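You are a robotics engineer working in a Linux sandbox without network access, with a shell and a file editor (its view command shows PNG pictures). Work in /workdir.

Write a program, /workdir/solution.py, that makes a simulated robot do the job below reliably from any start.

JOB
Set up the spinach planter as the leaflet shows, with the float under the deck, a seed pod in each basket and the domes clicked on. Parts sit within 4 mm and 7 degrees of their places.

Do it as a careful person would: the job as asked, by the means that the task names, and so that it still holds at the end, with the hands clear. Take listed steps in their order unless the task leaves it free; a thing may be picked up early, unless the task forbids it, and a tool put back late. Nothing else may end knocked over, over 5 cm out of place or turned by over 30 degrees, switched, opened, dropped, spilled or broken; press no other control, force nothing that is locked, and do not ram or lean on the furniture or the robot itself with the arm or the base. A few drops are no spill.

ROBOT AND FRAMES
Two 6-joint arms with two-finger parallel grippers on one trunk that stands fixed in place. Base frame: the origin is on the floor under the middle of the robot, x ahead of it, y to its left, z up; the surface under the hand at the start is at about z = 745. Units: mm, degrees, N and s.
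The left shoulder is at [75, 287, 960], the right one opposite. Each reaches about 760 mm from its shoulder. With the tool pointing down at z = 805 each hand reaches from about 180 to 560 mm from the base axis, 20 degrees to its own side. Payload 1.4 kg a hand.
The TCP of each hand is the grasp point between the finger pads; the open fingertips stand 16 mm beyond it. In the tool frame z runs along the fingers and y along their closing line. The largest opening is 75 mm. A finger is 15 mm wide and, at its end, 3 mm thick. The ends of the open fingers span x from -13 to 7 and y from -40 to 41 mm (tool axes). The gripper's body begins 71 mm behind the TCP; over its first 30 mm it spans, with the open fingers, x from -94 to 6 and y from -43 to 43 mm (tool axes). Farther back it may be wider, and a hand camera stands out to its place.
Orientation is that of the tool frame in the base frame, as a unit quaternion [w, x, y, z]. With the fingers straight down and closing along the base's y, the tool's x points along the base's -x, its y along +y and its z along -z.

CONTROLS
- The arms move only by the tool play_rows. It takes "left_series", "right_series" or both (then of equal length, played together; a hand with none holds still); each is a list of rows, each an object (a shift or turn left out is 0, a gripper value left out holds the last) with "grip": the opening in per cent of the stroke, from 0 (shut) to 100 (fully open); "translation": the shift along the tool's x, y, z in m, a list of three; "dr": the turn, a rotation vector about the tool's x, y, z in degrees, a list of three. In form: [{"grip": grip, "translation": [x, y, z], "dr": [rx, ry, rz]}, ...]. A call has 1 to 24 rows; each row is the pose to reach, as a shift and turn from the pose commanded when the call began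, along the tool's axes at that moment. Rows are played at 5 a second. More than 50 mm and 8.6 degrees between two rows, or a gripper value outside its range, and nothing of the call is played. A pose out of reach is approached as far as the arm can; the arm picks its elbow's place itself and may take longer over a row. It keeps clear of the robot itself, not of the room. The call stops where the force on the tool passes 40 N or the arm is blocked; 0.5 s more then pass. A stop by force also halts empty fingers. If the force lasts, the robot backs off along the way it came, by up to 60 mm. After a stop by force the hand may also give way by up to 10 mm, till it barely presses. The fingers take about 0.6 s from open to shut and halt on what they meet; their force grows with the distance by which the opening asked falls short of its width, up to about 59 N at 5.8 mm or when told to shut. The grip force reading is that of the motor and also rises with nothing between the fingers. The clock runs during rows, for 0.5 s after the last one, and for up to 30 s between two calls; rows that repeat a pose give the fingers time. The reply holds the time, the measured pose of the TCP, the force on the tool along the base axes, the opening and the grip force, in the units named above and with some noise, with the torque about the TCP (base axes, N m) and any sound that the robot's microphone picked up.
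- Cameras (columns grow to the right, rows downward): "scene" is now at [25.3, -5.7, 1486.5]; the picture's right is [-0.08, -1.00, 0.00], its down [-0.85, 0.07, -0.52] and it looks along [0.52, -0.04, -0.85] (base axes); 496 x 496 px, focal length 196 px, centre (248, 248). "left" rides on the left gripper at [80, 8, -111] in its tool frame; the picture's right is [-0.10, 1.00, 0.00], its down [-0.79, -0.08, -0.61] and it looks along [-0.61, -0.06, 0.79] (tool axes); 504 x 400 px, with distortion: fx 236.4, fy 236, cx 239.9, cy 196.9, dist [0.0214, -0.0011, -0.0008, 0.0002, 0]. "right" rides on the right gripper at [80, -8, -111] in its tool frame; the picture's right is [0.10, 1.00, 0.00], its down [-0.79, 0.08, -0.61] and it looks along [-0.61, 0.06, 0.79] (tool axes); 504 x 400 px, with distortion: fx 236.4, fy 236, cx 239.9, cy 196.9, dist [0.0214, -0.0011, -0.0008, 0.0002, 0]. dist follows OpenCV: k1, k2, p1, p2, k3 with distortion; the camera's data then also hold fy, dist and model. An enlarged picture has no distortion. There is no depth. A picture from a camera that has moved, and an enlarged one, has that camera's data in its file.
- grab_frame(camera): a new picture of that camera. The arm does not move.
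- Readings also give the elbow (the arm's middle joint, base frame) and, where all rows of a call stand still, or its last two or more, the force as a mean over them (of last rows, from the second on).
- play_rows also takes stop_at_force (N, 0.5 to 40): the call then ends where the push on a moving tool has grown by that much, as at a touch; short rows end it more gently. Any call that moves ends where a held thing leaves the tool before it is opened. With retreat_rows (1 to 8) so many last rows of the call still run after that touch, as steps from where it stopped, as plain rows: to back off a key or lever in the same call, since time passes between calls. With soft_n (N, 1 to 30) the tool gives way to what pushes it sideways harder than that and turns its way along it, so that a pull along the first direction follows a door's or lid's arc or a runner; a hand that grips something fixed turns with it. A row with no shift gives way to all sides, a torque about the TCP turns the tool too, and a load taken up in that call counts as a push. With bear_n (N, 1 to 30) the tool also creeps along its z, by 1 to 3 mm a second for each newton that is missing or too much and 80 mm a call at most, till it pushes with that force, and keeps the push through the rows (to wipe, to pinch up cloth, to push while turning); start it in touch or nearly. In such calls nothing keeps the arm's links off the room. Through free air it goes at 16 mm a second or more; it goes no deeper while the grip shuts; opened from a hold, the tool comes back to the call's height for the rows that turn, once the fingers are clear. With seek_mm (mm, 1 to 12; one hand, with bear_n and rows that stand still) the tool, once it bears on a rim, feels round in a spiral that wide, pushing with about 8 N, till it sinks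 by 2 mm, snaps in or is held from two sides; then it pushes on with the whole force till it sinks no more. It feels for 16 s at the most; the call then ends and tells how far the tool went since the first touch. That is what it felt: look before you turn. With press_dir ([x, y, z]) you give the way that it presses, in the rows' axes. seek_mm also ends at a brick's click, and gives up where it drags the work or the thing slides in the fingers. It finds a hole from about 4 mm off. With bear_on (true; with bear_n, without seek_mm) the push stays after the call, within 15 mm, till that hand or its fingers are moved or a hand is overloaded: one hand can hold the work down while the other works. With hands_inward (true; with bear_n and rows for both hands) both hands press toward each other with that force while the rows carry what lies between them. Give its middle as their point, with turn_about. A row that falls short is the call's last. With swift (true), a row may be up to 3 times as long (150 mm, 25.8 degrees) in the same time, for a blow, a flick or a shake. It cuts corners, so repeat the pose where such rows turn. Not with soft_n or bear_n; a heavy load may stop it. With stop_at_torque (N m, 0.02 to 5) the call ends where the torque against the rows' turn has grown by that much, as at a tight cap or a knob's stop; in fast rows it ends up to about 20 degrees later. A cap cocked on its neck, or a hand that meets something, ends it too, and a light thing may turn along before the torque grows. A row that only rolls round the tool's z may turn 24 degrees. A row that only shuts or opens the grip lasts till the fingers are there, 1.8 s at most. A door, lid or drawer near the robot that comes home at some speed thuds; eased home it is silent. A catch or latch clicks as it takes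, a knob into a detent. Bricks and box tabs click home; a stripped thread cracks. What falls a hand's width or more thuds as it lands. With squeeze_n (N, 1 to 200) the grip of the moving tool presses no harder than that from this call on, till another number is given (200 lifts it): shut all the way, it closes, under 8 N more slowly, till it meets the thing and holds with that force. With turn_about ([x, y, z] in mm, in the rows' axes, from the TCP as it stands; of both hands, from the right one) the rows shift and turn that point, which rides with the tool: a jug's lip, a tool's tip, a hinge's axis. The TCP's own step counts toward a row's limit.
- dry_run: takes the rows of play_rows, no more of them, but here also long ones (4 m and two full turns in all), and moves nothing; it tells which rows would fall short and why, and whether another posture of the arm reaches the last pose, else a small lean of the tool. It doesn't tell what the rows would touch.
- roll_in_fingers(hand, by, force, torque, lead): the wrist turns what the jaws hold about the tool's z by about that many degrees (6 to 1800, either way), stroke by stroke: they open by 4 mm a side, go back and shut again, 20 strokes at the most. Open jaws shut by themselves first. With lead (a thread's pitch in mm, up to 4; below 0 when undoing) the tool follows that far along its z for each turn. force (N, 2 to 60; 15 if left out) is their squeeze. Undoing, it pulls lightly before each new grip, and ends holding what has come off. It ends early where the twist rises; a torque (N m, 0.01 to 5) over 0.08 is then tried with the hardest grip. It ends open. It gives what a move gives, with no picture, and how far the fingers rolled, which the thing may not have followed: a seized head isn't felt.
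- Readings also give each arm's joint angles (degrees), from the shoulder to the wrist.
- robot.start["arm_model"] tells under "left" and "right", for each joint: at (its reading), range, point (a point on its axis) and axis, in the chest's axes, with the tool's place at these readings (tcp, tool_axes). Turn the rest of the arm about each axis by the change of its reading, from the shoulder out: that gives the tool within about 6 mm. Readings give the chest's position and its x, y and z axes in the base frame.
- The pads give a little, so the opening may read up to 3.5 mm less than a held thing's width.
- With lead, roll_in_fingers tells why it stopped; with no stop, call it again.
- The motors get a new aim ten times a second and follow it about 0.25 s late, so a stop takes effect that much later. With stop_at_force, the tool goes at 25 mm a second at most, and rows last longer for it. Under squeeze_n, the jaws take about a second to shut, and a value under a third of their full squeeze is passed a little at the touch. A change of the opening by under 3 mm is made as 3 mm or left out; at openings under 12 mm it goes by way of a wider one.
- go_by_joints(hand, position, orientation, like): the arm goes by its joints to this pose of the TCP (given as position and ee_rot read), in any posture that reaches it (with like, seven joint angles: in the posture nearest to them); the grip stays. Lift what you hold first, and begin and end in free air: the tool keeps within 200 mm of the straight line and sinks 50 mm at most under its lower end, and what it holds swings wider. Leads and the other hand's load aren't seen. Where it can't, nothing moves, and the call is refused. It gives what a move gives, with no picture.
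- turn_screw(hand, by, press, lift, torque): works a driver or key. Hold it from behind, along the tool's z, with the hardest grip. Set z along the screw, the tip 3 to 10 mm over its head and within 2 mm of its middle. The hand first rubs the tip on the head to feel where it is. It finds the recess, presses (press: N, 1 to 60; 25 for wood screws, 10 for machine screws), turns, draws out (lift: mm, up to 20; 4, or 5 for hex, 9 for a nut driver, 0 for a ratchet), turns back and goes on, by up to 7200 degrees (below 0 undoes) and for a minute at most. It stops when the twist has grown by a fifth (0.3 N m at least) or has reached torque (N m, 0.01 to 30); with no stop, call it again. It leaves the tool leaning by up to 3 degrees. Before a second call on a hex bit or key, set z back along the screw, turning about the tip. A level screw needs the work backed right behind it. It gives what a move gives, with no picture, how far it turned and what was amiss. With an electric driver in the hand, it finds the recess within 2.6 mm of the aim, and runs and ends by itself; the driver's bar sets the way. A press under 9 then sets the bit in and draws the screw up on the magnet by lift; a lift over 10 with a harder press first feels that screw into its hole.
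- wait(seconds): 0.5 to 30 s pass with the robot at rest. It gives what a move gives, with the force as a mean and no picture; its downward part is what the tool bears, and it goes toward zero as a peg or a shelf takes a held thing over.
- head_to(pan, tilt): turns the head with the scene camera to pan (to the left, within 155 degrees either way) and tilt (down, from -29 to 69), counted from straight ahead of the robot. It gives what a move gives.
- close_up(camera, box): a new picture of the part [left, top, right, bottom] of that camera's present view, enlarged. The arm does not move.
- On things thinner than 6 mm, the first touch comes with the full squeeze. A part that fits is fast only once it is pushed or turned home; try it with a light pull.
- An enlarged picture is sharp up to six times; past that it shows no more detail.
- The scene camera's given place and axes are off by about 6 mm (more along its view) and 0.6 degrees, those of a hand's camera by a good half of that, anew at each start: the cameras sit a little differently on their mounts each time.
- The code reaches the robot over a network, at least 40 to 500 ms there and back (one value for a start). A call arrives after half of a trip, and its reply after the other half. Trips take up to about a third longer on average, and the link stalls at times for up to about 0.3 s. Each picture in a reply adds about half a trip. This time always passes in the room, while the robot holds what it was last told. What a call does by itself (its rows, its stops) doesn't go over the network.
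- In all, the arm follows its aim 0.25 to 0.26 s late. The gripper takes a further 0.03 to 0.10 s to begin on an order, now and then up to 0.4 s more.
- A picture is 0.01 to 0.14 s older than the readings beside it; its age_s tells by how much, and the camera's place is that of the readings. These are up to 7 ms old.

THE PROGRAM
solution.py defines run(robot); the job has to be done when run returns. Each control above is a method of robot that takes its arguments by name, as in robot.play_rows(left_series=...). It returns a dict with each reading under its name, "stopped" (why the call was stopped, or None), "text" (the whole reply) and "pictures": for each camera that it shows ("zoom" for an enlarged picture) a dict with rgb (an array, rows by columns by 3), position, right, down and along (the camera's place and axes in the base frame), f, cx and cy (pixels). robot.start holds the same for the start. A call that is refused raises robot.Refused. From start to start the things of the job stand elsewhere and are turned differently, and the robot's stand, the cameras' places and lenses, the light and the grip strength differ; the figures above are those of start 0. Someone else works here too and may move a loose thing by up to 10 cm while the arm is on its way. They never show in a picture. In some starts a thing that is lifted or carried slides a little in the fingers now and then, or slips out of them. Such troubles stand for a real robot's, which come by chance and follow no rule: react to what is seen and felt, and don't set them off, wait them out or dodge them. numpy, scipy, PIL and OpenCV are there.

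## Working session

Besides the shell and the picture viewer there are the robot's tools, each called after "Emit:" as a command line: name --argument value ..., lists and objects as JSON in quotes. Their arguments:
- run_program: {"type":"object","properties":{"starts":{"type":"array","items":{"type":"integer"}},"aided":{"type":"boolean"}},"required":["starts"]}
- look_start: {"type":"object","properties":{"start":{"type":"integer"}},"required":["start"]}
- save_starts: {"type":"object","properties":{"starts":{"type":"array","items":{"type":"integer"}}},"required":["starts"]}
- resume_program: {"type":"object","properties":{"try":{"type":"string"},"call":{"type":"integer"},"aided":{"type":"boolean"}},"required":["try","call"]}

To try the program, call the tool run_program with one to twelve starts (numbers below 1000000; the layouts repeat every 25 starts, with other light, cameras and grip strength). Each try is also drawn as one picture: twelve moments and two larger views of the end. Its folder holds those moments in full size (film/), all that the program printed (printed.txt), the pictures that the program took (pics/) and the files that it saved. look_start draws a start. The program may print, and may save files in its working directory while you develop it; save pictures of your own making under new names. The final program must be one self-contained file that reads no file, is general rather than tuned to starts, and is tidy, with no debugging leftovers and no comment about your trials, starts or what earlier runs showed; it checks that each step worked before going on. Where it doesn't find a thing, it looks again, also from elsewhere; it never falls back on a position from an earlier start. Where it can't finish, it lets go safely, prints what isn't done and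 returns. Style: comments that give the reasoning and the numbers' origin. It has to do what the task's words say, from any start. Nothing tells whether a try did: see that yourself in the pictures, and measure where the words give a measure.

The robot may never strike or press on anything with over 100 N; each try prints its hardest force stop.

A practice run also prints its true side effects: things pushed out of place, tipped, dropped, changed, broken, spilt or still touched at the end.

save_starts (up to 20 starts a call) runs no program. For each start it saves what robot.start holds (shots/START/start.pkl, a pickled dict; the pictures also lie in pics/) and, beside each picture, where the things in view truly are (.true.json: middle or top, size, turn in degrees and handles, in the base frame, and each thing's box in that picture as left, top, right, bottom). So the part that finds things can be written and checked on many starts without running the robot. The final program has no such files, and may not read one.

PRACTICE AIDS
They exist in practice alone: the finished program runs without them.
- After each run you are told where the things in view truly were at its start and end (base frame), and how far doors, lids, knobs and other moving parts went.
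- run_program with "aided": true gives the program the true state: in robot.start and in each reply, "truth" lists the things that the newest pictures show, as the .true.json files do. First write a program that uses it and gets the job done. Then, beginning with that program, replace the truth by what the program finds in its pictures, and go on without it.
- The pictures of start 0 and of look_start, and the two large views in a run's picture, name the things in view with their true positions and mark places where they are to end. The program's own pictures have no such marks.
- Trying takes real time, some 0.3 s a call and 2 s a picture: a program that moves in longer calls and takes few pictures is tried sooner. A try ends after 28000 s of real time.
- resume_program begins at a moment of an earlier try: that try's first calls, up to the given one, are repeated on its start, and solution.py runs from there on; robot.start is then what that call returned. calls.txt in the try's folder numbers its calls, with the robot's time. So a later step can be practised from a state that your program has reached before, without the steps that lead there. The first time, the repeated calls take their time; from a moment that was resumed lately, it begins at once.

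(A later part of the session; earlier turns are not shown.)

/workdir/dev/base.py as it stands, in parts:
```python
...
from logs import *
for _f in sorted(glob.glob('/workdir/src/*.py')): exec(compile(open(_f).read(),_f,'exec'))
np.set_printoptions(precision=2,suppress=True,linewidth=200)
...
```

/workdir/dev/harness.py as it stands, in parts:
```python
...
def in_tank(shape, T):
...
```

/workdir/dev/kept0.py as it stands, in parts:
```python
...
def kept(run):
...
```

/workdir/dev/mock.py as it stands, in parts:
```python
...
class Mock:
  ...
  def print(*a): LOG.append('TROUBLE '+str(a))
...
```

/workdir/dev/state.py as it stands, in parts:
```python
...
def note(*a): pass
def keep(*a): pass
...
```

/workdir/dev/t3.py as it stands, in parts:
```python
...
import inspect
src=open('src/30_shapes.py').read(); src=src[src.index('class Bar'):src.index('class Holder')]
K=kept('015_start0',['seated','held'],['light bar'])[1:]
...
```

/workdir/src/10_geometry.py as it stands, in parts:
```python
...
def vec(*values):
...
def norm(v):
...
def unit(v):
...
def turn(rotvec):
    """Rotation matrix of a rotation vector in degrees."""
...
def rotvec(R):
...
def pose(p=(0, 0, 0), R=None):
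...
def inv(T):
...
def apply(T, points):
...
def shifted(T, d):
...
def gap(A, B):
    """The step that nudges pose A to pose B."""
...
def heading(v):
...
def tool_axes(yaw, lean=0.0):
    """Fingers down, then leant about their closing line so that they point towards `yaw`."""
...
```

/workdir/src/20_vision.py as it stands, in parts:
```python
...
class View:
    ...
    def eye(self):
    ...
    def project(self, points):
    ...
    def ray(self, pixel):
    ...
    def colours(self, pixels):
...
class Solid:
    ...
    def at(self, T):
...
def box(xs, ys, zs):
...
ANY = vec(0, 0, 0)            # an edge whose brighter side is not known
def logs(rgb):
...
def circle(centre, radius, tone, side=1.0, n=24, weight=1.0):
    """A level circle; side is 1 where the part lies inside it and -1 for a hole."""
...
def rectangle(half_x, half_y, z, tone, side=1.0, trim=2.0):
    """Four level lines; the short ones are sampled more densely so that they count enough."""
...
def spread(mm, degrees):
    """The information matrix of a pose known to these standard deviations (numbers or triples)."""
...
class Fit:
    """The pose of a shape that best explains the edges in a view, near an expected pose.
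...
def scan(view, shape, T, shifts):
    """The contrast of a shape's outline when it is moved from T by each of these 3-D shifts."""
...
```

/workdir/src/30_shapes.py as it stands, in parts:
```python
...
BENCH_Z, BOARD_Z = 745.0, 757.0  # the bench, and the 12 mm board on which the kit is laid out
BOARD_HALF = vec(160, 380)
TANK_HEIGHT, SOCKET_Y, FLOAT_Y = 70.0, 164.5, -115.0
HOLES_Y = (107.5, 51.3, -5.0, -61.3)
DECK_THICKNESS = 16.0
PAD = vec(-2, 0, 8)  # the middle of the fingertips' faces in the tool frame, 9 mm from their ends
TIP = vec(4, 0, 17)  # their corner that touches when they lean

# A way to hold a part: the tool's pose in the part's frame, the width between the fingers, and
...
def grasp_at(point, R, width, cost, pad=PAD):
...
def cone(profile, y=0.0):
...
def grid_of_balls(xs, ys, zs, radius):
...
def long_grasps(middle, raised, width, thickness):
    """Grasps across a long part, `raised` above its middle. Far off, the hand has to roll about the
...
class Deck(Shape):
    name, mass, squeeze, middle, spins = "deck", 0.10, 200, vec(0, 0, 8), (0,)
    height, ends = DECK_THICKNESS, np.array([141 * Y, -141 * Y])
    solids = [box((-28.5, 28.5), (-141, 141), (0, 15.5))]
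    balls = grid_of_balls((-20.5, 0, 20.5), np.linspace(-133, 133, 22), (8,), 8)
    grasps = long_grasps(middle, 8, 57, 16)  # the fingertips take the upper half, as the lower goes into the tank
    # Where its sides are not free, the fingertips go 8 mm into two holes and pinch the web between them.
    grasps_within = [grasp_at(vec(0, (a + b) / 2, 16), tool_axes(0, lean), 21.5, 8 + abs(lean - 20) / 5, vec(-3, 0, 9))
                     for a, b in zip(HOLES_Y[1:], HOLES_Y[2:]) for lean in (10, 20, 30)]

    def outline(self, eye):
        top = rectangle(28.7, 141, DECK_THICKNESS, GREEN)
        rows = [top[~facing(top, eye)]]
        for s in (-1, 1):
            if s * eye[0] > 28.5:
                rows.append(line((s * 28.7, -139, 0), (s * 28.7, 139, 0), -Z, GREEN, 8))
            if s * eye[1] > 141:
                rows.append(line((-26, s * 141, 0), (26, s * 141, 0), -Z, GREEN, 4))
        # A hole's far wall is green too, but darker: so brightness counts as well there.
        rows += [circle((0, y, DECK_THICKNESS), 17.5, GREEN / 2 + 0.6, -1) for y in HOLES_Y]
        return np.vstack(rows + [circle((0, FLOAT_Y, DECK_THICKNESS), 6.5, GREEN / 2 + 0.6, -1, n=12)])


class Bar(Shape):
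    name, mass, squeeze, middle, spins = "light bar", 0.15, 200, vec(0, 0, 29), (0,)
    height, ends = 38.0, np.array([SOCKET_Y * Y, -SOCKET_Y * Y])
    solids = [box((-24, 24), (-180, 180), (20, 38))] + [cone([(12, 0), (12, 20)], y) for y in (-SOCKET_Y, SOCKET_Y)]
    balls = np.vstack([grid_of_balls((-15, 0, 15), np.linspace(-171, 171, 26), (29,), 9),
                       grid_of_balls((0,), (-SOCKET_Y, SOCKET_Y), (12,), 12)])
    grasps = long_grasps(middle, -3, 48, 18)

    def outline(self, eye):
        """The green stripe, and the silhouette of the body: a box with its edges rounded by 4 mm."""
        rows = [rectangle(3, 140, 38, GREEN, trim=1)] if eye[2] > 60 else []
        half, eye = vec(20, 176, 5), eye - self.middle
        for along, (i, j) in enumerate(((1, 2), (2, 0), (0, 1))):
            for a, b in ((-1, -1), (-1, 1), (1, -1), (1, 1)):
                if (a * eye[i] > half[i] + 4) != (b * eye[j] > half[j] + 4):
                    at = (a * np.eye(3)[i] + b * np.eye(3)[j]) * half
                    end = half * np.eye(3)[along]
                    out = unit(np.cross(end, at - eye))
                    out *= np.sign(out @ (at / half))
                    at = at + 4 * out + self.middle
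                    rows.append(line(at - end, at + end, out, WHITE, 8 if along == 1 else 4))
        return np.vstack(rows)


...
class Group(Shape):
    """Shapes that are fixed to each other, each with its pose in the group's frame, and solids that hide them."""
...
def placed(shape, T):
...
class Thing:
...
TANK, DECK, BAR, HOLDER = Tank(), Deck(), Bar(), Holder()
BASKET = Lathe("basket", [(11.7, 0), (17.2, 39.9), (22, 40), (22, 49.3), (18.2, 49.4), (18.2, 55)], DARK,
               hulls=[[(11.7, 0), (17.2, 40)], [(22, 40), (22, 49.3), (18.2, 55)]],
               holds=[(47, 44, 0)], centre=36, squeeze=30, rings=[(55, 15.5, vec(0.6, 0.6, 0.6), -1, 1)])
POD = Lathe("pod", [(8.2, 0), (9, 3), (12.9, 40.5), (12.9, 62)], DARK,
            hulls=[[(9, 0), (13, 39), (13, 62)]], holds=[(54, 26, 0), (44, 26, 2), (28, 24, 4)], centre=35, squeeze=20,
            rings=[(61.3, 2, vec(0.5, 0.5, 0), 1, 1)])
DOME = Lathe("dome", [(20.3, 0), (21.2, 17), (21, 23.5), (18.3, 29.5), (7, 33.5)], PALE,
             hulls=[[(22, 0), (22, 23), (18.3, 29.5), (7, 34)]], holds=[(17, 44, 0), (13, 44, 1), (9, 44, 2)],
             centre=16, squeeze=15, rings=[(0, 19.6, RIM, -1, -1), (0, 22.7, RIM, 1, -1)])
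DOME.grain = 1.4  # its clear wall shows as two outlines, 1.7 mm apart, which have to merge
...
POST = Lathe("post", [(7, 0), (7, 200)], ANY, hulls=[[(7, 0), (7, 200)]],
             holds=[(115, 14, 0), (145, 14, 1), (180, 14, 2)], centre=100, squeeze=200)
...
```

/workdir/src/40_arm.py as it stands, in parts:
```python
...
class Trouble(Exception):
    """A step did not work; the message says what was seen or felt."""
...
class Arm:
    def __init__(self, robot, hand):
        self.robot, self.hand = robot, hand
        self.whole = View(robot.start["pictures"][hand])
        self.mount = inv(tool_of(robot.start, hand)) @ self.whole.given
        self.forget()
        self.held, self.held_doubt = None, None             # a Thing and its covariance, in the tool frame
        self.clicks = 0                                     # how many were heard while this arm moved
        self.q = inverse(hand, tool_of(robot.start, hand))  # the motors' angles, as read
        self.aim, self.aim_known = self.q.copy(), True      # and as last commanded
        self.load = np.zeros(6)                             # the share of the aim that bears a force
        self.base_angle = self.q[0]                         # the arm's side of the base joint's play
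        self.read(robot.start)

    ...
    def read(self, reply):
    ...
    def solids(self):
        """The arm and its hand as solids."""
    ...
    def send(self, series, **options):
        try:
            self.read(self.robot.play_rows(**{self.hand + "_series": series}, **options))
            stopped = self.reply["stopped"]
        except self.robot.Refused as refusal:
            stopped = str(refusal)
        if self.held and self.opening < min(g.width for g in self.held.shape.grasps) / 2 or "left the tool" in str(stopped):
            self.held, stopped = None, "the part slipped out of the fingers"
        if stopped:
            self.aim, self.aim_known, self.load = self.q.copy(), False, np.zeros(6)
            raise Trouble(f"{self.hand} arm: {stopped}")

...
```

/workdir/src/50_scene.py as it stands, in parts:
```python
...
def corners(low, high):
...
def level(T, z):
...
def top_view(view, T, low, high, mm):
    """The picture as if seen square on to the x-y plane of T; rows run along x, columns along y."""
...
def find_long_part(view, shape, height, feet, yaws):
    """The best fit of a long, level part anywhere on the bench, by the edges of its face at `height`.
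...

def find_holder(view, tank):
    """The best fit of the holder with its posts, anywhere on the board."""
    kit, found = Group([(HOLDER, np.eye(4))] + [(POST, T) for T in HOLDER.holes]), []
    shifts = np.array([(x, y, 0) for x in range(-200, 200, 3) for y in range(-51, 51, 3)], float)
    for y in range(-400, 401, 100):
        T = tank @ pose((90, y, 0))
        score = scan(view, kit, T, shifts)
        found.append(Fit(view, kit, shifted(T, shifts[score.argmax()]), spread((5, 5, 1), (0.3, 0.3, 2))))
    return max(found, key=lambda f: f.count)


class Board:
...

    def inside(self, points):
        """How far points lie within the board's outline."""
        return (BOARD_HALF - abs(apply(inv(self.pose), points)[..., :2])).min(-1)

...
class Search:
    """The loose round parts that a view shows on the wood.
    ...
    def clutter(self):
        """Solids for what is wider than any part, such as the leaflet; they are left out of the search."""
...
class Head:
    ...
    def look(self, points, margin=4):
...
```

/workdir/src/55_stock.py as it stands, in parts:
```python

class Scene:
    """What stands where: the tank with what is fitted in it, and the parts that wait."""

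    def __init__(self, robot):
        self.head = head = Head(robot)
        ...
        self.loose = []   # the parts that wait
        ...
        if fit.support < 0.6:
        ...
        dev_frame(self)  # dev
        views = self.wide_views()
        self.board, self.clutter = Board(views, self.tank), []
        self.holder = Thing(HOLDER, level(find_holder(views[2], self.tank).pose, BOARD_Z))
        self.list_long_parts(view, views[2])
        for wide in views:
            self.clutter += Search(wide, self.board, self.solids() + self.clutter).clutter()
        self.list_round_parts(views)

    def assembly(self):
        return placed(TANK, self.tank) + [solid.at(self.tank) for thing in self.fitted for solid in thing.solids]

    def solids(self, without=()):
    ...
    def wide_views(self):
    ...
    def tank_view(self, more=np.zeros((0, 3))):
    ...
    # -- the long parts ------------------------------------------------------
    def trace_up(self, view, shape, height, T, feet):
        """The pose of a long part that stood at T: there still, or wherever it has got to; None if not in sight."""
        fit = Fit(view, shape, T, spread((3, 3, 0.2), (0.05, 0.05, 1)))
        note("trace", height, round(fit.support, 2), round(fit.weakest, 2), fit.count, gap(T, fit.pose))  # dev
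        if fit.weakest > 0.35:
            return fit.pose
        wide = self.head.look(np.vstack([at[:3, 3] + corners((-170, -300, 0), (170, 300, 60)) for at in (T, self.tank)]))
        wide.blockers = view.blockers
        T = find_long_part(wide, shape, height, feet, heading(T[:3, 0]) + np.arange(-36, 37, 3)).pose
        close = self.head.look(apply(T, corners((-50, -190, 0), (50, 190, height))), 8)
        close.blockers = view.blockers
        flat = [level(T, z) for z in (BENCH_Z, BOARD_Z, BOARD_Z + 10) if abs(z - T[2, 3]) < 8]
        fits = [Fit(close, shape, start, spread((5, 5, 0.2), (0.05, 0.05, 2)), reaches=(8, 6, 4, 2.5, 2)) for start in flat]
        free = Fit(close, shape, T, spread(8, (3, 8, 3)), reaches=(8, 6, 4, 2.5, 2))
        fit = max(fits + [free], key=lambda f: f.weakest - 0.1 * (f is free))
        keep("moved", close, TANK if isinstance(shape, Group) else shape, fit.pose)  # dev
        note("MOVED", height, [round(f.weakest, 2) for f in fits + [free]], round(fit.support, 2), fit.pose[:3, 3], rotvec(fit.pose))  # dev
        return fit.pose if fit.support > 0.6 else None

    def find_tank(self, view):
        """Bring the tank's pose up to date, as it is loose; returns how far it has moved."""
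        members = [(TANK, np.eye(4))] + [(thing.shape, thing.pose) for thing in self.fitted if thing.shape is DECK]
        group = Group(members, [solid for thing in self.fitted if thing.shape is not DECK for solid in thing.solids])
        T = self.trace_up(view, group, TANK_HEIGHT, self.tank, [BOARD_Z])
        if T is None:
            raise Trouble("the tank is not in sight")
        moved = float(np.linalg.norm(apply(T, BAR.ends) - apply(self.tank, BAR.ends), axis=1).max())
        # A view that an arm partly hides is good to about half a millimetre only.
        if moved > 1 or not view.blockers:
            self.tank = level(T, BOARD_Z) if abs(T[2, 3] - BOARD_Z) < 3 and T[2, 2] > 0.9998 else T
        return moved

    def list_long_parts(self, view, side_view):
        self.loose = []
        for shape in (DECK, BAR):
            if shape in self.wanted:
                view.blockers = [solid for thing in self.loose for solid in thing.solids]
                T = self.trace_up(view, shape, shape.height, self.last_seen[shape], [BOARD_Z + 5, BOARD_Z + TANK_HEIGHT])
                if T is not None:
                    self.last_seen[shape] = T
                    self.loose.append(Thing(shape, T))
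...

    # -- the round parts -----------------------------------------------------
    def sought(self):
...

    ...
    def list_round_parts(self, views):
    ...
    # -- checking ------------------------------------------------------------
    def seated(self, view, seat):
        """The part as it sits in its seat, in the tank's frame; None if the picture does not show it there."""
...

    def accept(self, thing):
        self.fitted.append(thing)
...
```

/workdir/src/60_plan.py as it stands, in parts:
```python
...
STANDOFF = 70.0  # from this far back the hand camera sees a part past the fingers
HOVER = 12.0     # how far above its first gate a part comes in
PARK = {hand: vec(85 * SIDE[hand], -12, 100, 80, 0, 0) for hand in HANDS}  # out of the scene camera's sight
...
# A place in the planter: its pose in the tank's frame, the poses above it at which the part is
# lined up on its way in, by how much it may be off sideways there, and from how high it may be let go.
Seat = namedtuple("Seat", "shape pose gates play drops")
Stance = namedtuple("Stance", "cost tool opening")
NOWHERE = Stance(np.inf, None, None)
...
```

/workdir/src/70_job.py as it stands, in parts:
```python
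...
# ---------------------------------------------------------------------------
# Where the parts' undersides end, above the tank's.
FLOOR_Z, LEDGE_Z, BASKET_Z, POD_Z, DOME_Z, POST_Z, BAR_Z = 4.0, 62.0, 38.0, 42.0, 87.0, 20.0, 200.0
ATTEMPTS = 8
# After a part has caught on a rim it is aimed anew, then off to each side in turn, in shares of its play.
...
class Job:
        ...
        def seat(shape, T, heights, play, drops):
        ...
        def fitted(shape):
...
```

```bash
cd /workdir && cp -r src src_old/v2 2>/dev/null; python3 - <<'E'
import re
def sub(f,a,b,n=1):
    s=open(f).read(); assert s.count(a)>=1,(f,a); assert n==0 or s.count(a)==n,(f,a,s.count(a)); open(f,'w').write(s.replace(a,b))
S='src/30_shapes.py'
sub(S,'''0.15, 200, vec(0, 0, 29), (0,)''','''0.15, 200, vec(0, 0, 31), (0,)''')
sub(S,'''(20, 38))] + [cone([(12, 0), (12, 20)], y)''','''(24, 38))] + [cone([(12, 0), (12, 24)], y)''')
sub(S,'''grid_of_balls((-15, 0, 15), np.linspace(-171, 171, 26), (29,), 9)''','''grid_of_balls((-17, 0, 17), np.linspace(-173, 173, 30), (31,), 7)''')
sub(S,'''long_grasps(middle, -3, 48, 18)''','''long_grasps(middle, -3, 48, 14)''')
sub(S,'''rounded by 4 mm''','''rounded by 5 mm''')
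sub(S,'''rectangle(3, 140, 38''','''rectangle(3, 140.5, 38''')
sub(S,'''vec(20, 176, 5), eye''','''vec(19, 175, 2), eye''')
sub(S,'''half[i] + 4) != (b * eye[j] > half[j] + 4)''','''half[i] + 5) != (b * eye[j] > half[j] + 5)''')
sub(S,'''at + 4 * out''','''at + 5 * out''')
sub(S,'''    height, ends = DECK_THICKNESS, np.array([141 * Y, -141 * Y])''','''    height, ends = DECK_THICKNESS, np.array(list(product((-28, 28), (-141, 141), (0,))), float)''')
sub(S,'''    grasps = long_grasps(middle, 8, 57, 16)  # the fingertips take the upper half, as the lower goes into the tank
    # Where its sides are not free, the fingertips go 8 mm into two holes and pinch the web between them.
    grasps_within = [grasp_at(vec(0, (a + b) / 2, 16), tool_axes(0, lean), 21.5, 8 + abs(lean - 20) / 5, vec(-3, 0, 9))
                     for a, b in zip(HOLES_Y[1:], HOLES_Y[2:]) for lean in (10, 20, 30)]
''','''    # The fingertips go 8 mm into two holes and pinch the web between them, so that they are clear of
    # the tank's rim. Failing that, they take the upper half of its sides.
    grasps_within = [grasp_at(vec(0, (a + b) / 2, 16), tool_axes(0, lean), 21.5, abs(lean - 20) / 5, vec(-3, 0, 9))
                     for a, b in zip(HOLES_Y[1:], HOLES_Y[2:]) for lean in (10, 15, 20, 25, 30)]
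    grasps = [grasp._replace(cost=grasp.cost + 15) for grasp in long_grasps(middle, 8, 57, 16)]
''')
sub(S,'''centre=16, squeeze=15,''','''centre=16, squeeze=30,''')
A='src/40_arm.py'
sub(A,'''self.opening < min(g.width for g in self.held.shape.grasps) / 2''','''self.opening < self.held_width - 6''')
sub(A,'''        self.clicks = 0  ''','''        self.held_width = 0.0                               # the opening at which it was gripped
        self.clicks = 0  ''')
P='src/60_plan.py'
sub(P,'''HOVER = 12.0 ''','''HOVER = 18.0 ''')
sub(P,'''# lined up on its way in, by how much it may be off sideways there, and from how high it may be let go.
Seat = namedtuple("Seat", "shape pose gates play drops")''','''# lined up on its way in, by how much it may be off sideways there, and from how high it may be let go.
# A tight one also has the height of the rim on which the part can catch.
Seat = namedtuple("Seat", "shape pose gates play drops rim", defaults=[None])''')
E
grep -n "grasps_within" -r src; grep -h "width" runs/015_start*/out.txt | sed 's/.*width//' | sort -k2,2n -k1,1n | awk '{a[$2]=a[$2]" "$1} END{for(k in a) print k":"a[k]}' | cut -c1-200
```

```text
src/60_plan.py:30:                                           for back, more in ((0, 3), (15, 10), (35, 10)))] + shape.grasps_within
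src/30_shapes.py:50:    grasps_within = []
src/30_shapes.py:76:    grasps_within = [grasp_at(vec(0, (a + b) / 2, 16), tool_axes(0, lean), 21.5, abs(lean - 20) / 5, vec(-3, 0, 9))
9: 7.5 7.6 7.7 7.8 7.9 8.0
14: 12.5 12.8 12.8
26: 24.5 24.5 24.6 24.6 24.6 24.6 24.6 24.7 24.7 24.7 24.7 24.8 24.8 24.8 24.8 24.8 24.9
44: 41.4 41.5 41.6 41.6 41.6 41.8 42.1 42.1 42.2 42.3 42.4 42.5 42.5 42.5 42.5 42.5 42.5 42.5 42.5 42.5 42.5 42.5 42.5 42.7 42.7 42.7 42.9 42.9 43.0 43.0 43.0 43.2 43.3 43.4
50: 48.8
57: 56.5 56.5 56.6 56.8 56.9 56.9
```

```bash
cd /workdir && cat > dev/edit.py <<'E'
def sub(f,a,b,n=1):
    f='/workdir/src/'+{'1':'10_geometry','2':'20_vision','3':'30_shapes','4':'40_arm','5':'50_scene','s':'55_stock','6':'60_plan','7':'70_job'}.get(f,f)+'.py'
    s=open(f).read(); assert s.count(a)>=1,(f,a); assert n==0 or s.count(a)==n,(f,a,s.count(a)); open(f,'w').write(s.replace(a,b))
def between(f,a,b,new):
    """replace from the start of a up to (not including) b"""
    g='/workdir/src/'+{'1':'10_geometry','2':'20_vision','3':'30_shapes','4':'40_arm','5':'50_scene','s':'55_stock','6':'60_plan','7':'70_job'}.get(f,f)+'.py'
    s=open(g).read(); assert s.count(a)==1,(a,s.count(a)); i=s.index(a); j=s.index(b,i) if b else len(s); open(g,'w').write(s[:i]+new+s[j:])
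E
python3 - <<'E'
exec(open('/workdir/dev/edit.py').read())
sub('4','self.held_width - 6','self.held_width / 2')
between('5','def find_holder','    def inside','''def find_holder(view, spots, holes):
    """The best fit of the holder, with posts in these holes, within 100 mm along x and 50 along y of some poses."""
    kit, found = Group([(HOLDER, np.eye(4))] + [(POST, T) for T in holes]), []
    shifts = np.array([(x, y, 0) for x in range(-102, 103, 3) for y in range(-51, 52, 3)], float)
    for T in spots:
        score = scan(view, kit, T, shifts)
        found.append(Fit(view, kit, shifted(T, shifts[score.argmax()]), spread((5, 5, 1), (0.3, 0.3, 3))))
    return max(found, key=lambda f: f.count)


class Board:
    """The board under the tank, whose edges show as thin dark lines, and the bench round it.

    It is sought square to a guessed pose; `plainness` tells how well its side edges show so.
    """

    def __init__(self, views, guess):
        low, high, across, along = vec(-290, -520), vec(160, 520), 0, 0
        for view in views:
            grey = logs(top_view(view, guess, low, high, 1.0)).mean(-1)
            dark = cv2.GaussianBlur(grey, (0, 0), 3.0) - grey
            across = np.maximum(across, np.median(dark[150:430], 0))
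            along = np.maximum(along, np.percentile(np.diff(grey[:, 160:880], axis=0), 25, axis=1))
        width = int(2 * BOARD_HALF[1])
        both = across[:-width] + across[width:]
        # The front edge is the last step up from the shaded front face before the tank's own.
        x, y = low + BOARD_HALF + (100 + along[100:150].argmax(), both.argmax())
        self.pose, self.plainness = guess @ pose((x, y, 0)), both.max()
        self.solids = [box((0, 2000), (-2000, 2000), (0, BENCH_Z)),
                       box(*zip(-BOARD_HALF, BOARD_HALF), (-20, 0)).at(self.pose)]

''')
between('s','        views = self.wide_views()\n        self.board, self.clutter','    def assembly','''        views = self.wide_views()
        self.board, self.clutter = Board(views, self.tank @ pose(90 * X)), []  # the tank comes at the board's front
        self.tank_then = self.tank  # where it stood when the board was last found
        spots = [self.board.pose @ pose((x, y, 0)) for x in (-100, 100) for y in range(-400, 401, 100)]
        self.holder = Thing(HOLDER, level(find_holder(views[2], spots, HOLDER.holes).pose, BOARD_Z))
        self.list_long_parts(view, views[2])
        for wide in views:
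            self.clutter += Search(wide, self.board, self.solids() + self.clutter).clutter()
        self.list_round_parts(views)

''')
between('s','    def trace_up','    # -- the round parts','''    def trace_up(self, view, shape, height, T, feet):
        """The pose of a long part that stood at T: there still, or wherever it has got to; None if not in sight.

        feet lists the levels on which it may stand; with more than one, it may also lie askew.
        """
        fit = Fit(view, shape, T, spread((3, 3, 0.2), (0.05, 0.05, 1)))
        note("trace", height, round(fit.support, 2), round(fit.weakest, 2), fit.count, gap(T, fit.pose))  # dev
        if fit.weakest > 0.35:
            return fit.pose
        wide = self.head.look(np.vstack([at[:3, 3] + corners((-170, -300, 0), (170, 300, 60)) for at in (T, self.tank)]))
        wide.blockers = view.blockers
        T = find_long_part(wide, shape, height, feet, heading(T[:3, 0]) + np.arange(-36, 37, 3)).pose
        close = self.head.look(apply(T, corners((-50, -190, 0), (50, 190, height))), 8)
        close.blockers, ray = view.blockers, unit(T[:3, 3] - close.eye)
        # One picture tells little about distance: so each level is tried, on the same line of sight.
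        starts = [level(shifted(T, ray * (z - T[2, 3]) / ray[2]), z) for z in feet]
        fits = [Fit(close, shape, start, spread((5, 5, 0.2), (0.05, 0.05, 2)), reaches=(8, 6, 4, 2.5, 2)) for start in starts]
        fit, free = max(fits, key=lambda f: f.weakest), Fit(close, shape, T, spread(8, (3, 8, 3)), reaches=(8, 6, 4, 2.5, 2))
        fit = free if len(feet) > 1 and free.weakest > fit.weakest + 0.1 else fit
        keep("moved", close, TANK if isinstance(shape, Group) else shape, fit.pose)  # dev
        note("MOVED", height, [round(f.weakest, 2) for f in fits + [free]], round(fit.support, 2), fit.pose[:3, 3], rotvec(fit.pose))  # dev
        return fit.pose if fit.support > 0.6 else None

    def find_tank(self, view):
        """Bring the tank's pose up to date, as it is loose; returns how far it has moved."""
        members = [(TANK, np.eye(4))] + [(thing.shape, thing.pose) for thing in self.fitted if thing.shape is DECK]
        group = Group(members, [solid for thing in self.fitted if thing.shape is not DECK for solid in thing.solids])
        T = self.trace_up(view, group, TANK_HEIGHT, self.tank, [BOARD_Z])
        if T is None:
            raise Trouble("the tank is not in sight")
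        moved = shift_of_ends(self.tank, T)
        # A view that an arm partly hides is good to about half a millimetre only.
        if moved > 1 or not view.blockers:
            self.tank = level(T, BOARD_Z)
        return moved

    def find_board(self, views):
        """If the tank has moved, the board may have gone with it, and all that stands on it."""
        if shift_of_ends(self.tank_then, self.tank) > 5:
            old, along = self.board.pose, self.tank @ inv(self.tank_then)
            self.board = max((Board(views, guess) for guess in (old, along @ old)), key=lambda board: board.plainness)
            self.tank_then, along = self.tank, self.board.pose @ inv(old)
            note("BOARD", gap(old, self.board.pose), round(self.board.plainness, 2))  # dev
            if shift_of_ends(old, self.board.pose) > 4:
                self.holder = Thing(HOLDER, along @ self.holder.pose)
                self.last_seen = {shape: along @ T for shape, T in self.last_seen.items()}

    def list_long_parts(self, view, side_view):
        self.loose = []
        for shape in (DECK, BAR):
            if shape in self.wanted:
                view.blockers = [solid for thing in self.loose for solid in thing.solids]
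                feet = [BENCH_Z, BOARD_Z] + [BOARD_Z + 10, BOARD_Z + TANK_HEIGHT] * (shape is DECK)
                T = self.trace_up(view, shape, shape.height, self.last_seen[shape], feet)
                if T is not None:
                    self.last_seen[shape] = T
                    self.loose.append(Thing(shape, T))
        posts = self.posts_in(side_view, self.holder.pose)
        if len(posts) < self.wanted.count(POST):  # perhaps the holder has been moved
            view = self.head.look(apply(self.holder.pose, corners((-130, -170, 0), (130, 170, 200))))
            spots = [self.holder.pose @ pose((0, y, 0), turn(Z * yaw)) for y in (-100, 0, 100) for yaw in (-12, 0, 12)]
            fits = [find_holder(view, spots, holes) for holes in [HOLDER.holes] + [[hole] for hole in HOLDER.holes]]
            T = level(max(fits, key=lambda f: f.count * f.support).pose, BOARD_Z)
            note("HOLDER", gap(self.holder.pose, T), [(f.count, round(f.support, 2)) for f in fits])  # dev
            if len(self.posts_in(view, T)) > len(posts):
                self.holder, posts = Thing(HOLDER, T), self.posts_in(view, T)
        self.loose += posts

    def posts_in(self, view, holder):
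        view.blockers = self.solids(without=[self.holder]) + placed(HOLDER, holder)
        fits = [Fit(view, POST, holder @ hole, spread((1, 1, 0.2), 1), reaches=(4, 3, 2)) for hole in HOLDER.holes]
        note("hole", [round(fit.support, 2) for fit in fits])  # dev
        return [Thing(POST, holder @ hole) for hole, fit in zip(HOLDER.holes, fits) if fit.support > 0.65]

''')
between('s','    def seated','    def accept','''    def tones(self, view, T, points):
        """The log colours at some points of the frame T, less the deck's green beside the float."""
        deck = view.colours(view.project(apply(self.tank, list(product((-22, -15, 15, 22), range(-135, -90, 8), [78])))))
        return logs(view.colours(view.project(apply(T, points)))) - np.median(logs(deck[:, 1]))

    def refit(self, view, thing):
        """The fit of a part that sits in the planter, near its pose in the tank's frame."""
        others = [solid for other in self.fitted if other is not thing for solid in other.solids]
        view.blockers = [solid.at(self.tank) for solid in TANK.walls + others]
        return Fit(view, thing.shape, self.tank @ thing.pose, spread((2, 2, 0.5), 1), reaches=(5, 3, 2, 2))

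    def seated(self, view, seat):
        """The part as it sits in its seat, in the tank's frame; None if the picture does not show it there."""
        shape, T = seat.shape, self.tank @ seat.pose
        if shape in (POD, DOME):
            # Their edges are faint here, but the basket's mouth tells. In red, against the deck's green, it is
            # -1.5 if empty, -0.7 with a pod (whose seed is 0.8 brighter still) and -0.1 under a dome.
            mouth = pose((*seat.pose[:2, 3], POD_Z + POD.height))
            ring = np.vstack([circle((0, 0, 0), r, ANY)[:, :3] for r in (5, 7, 9)])
            red, green, blue = np.median(self.tones(view, self.tank @ mouth, ring), 0)
            seed = self.tones(view, self.tank @ mouth, list(product(range(-3, 4), range(-3, 4), [0])))[:, 1].max() - green
            note("seated", shape.name, np.round([red, green, blue, seed], 2).tolist(), "TRUE", in_tank(shape, T))  # dev
            there = blue > -0.5 and seed < 0.55 or blue > -0.35 if shape is DOME else red > -1.15 and seed > 0.3
            return Thing(shape, seat.pose) if there else None
        fit = self.refit(view, Thing(shape, seat.pose))
        free = Fit(view, shape, fit.pose, spread(5, 5), reaches=(8, 5, 3, 2, 2))
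        # A long part that has caught at one end or side stands 8 mm or more higher there.
        raised = np.ptp(apply(free.pose, shape.ends)[:, 2])
        keep("seated", view, shape, fit.pose)  # dev
        note("seated", shape.name, round(fit.support, 2), round(fit.weakest, 2), fit.count, round(fit.surprise, 1), gap(T, fit.pose), "free", round(free.support, 2), gap(T, free.pose), round(raised, 1), "TRUE", in_tank(shape, fit.pose))  # dev
        there = fit.support > 0.7 and fit.weakest > 0.4 and raised < 5 and norm(gap(T, fit.pose)[:2]) < 3.8
        return Thing(shape, inv(self.tank) @ fit.pose) if there else None

    def check(self, seat=None):
        """Look at the planter, the arms being out of sight; returns the part that sits in the seat, if one does."""
        view = self.tank_view()
        self.find_tank(view)
        # Baskets have 2 mm of play in the deck, and a dome has to meet its basket where that is now.
        for i, thing in enumerate(self.fitted):
            if seat and seat.shape is DOME and thing.shape is BASKET and abs(thing.pose[1, 3] - seat.pose[1, 3]) < 20:
                fit = self.refit(view, thing)
                note("basket", round(fit.support, 2), gap(self.tank @ thing.pose, fit.pose), in_tank(BASKET, fit.pose))  # dev
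                if fit.support > 0.75:
                    self.fitted[i] = Thing(BASKET, level(inv(self.tank) @ fit.pose, BASKET_Z))
        return seat and self.seated(view, seat)

''')
sub('s','''        views = self.wide_views()
        self.list_long_parts(views[1], views[2])''','''        views = self.wide_views()
        self.find_board(views)
        self.list_long_parts(views[1], views[2])''')
sub('s','''

class Scene:''','''

def shift_of_ends(A, B):
    """How far the ends of the planter would move from one pose to another."""
    return float(np.linalg.norm(apply(A, BAR.ends) - apply(B, BAR.ends), axis=1).max())


class Scene:''')
sub('7','''# Where the parts' undersides end, above the tank's.
FLOOR_Z, LEDGE_Z, BASKET_Z, POD_Z, DOME_Z, POST_Z, BAR_Z = 4.0, 62.0, 38.0, 42.0, 87.0, 20.0, 200.0
''','')
sub('3','''DECK_THICKNESS = 16.0
''','''DECK_THICKNESS = 16.0
# Where the parts' undersides end, above the tank's.
FLOOR_Z, LEDGE_Z, BASKET_Z, POD_Z, DOME_Z, POST_Z, BAR_Z = 4.0, 62.0, 38.0, 42.0, 87.0, 20.0, 196.0
''')
E
```

```text
(no output)
```

```bash
cd /workdir && cat > dev/t3.py <<'E'
exec(open('/workdir/dev/state.py').read())
for run in ('015_start0','015_start2','015_start4','015_start7'):
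    G={}
    for k in kept(run,['seated'],['pod','dome']):
        v=k['v']; T=k['tank']
        col=lambda P:logs(v.colours(v.project(apply(T,P))))
        for y in HOLES_Y:
            have=[n for n,P in k['fitted'] if abs(P[1,3]-y)<10 and n in('basket','pod','dome')]
            if abs(apply(inv(T),k['T'][:3,3])[1]-y)<10 or not have: continue
            deck=np.median(col([(x,y+b,78) for x in (-26,-23,-20) for b in (-28,-24,24,28)]),0)
            ring=np.median(col(np.vstack([circle((0,y,104),r,ANY)[:,:3] for r in (5,7,9)])),0)
            dot=col([(a,y+b,104) for a in range(-4,5) for b in range(-4,5)])[:,1].max()-ring[1]
            c=ring-deck[1]
            G.setdefault((have[-1],y),[]).append([c[0],c[2],dot])
    for key in sorted(G): a=np.array(G[key]); print(run[-1],key[0],int(key[1]),len(a),a.min(0),a.max(0),end=' | ' if key[1]<100 else '\n')
E
python3 dev/t3.py | sed 's/  */ /g'
```

```text
0 basket -5 2 [-1.46 -1.58 0.22] [-1.44 -1.56 0.23] | 0 basket 51 4 [-1.48 -1.63 0.06] [-1.47 -1.6 0.08] | 0 basket 107 6 [-1.46 -1.61 0.14] [-1.41 -1.57 0.19]
0 dome -5 8 [0.17 0.09 0.4 ] [0.2 0.12 0.42] | 0 dome 51 11 [0.18 0.1 0.4 ] [0.22 0.15 0.42] | 0 dome 107 14 [0.15 0.06 0.4 ] [0.2 0.12 0.42]
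0 pod -61 15 [-0.47 -0.77 0.8 ] [-0.45 -0.74 0.92] | 0 pod -5 10 [-0.46 -0.76 0.75] [-0.44 -0.73 0.84] | 0 pod 51 5 [-0.44 -0.76 0.76] [-0.42 -0.74 0.79] | 2 basket -5 2 [-1.26 -1.46 0.2 ] [-1.26 -1.46 0.22] | 2 basket 51 4 [-1.3 -1.54 0.21] [-1.29 -1.53 0.24] | 2 basket 107 6 [-1.37 -1.61 0.18] [-1.34 -1.58 0.2 ]
2 pod -61 14 [-0.44 -0.79 0.76] [-0.43 -0.77 0.77] | 2 pod -5 12 [-0.37 -0.72 0.79] [-0.36 -0.71 0.8 ] | 2 pod 51 10 [-0.37 -0.75 0.84] [-0.36 -0.74 0.86] | 4 basket -5 2 [-1.57 -1.69 0.07] [-1.56 -1.68 0.08] | 4 basket 51 4 [-1.6 -1.78 0.07] [-1.59 -1.76 0.08] | 4 basket 107 6 [-1.62 -1.81 0.05] [-1.6 -1.78 0.08]
4 dome 107 3 [0.2 0.14 0.25] [0.41 0.34 0.29]
4 pod -61 12 [-0.48 -0.73 0.56] [-0.44 -0.7 0.7 ] | 4 pod -5 10 [-0.43 -0.69 0.64] [-0.4 -0.67 0.75] | 4 pod 51 5 [-0.43 -0.69 0.73] [-0.42 -0.69 0.74] | 7 basket -5 2 [-1.35 -1.62 0.09] [-1.32 -1.58 0.12] | 7 basket 51 4 [-1.29 -1.55 0.04] [-1.26 -1.52 0.06] | 7 basket 107 6 [-1.23 -1.46 0.14] [-1.2 -1.42 0.2 ]
7 pod -61 15 [-0.45 -0.84 0.71] [-0.42 -0.81 0.89] | 7 pod -5 13 [-0.39 -0.79 0.87] [-0.37 -0.76 0.96] | 7 pod 51 11 [-0.39 -0.79 0.69] [-0.37 -0.77 0.89] | 
```

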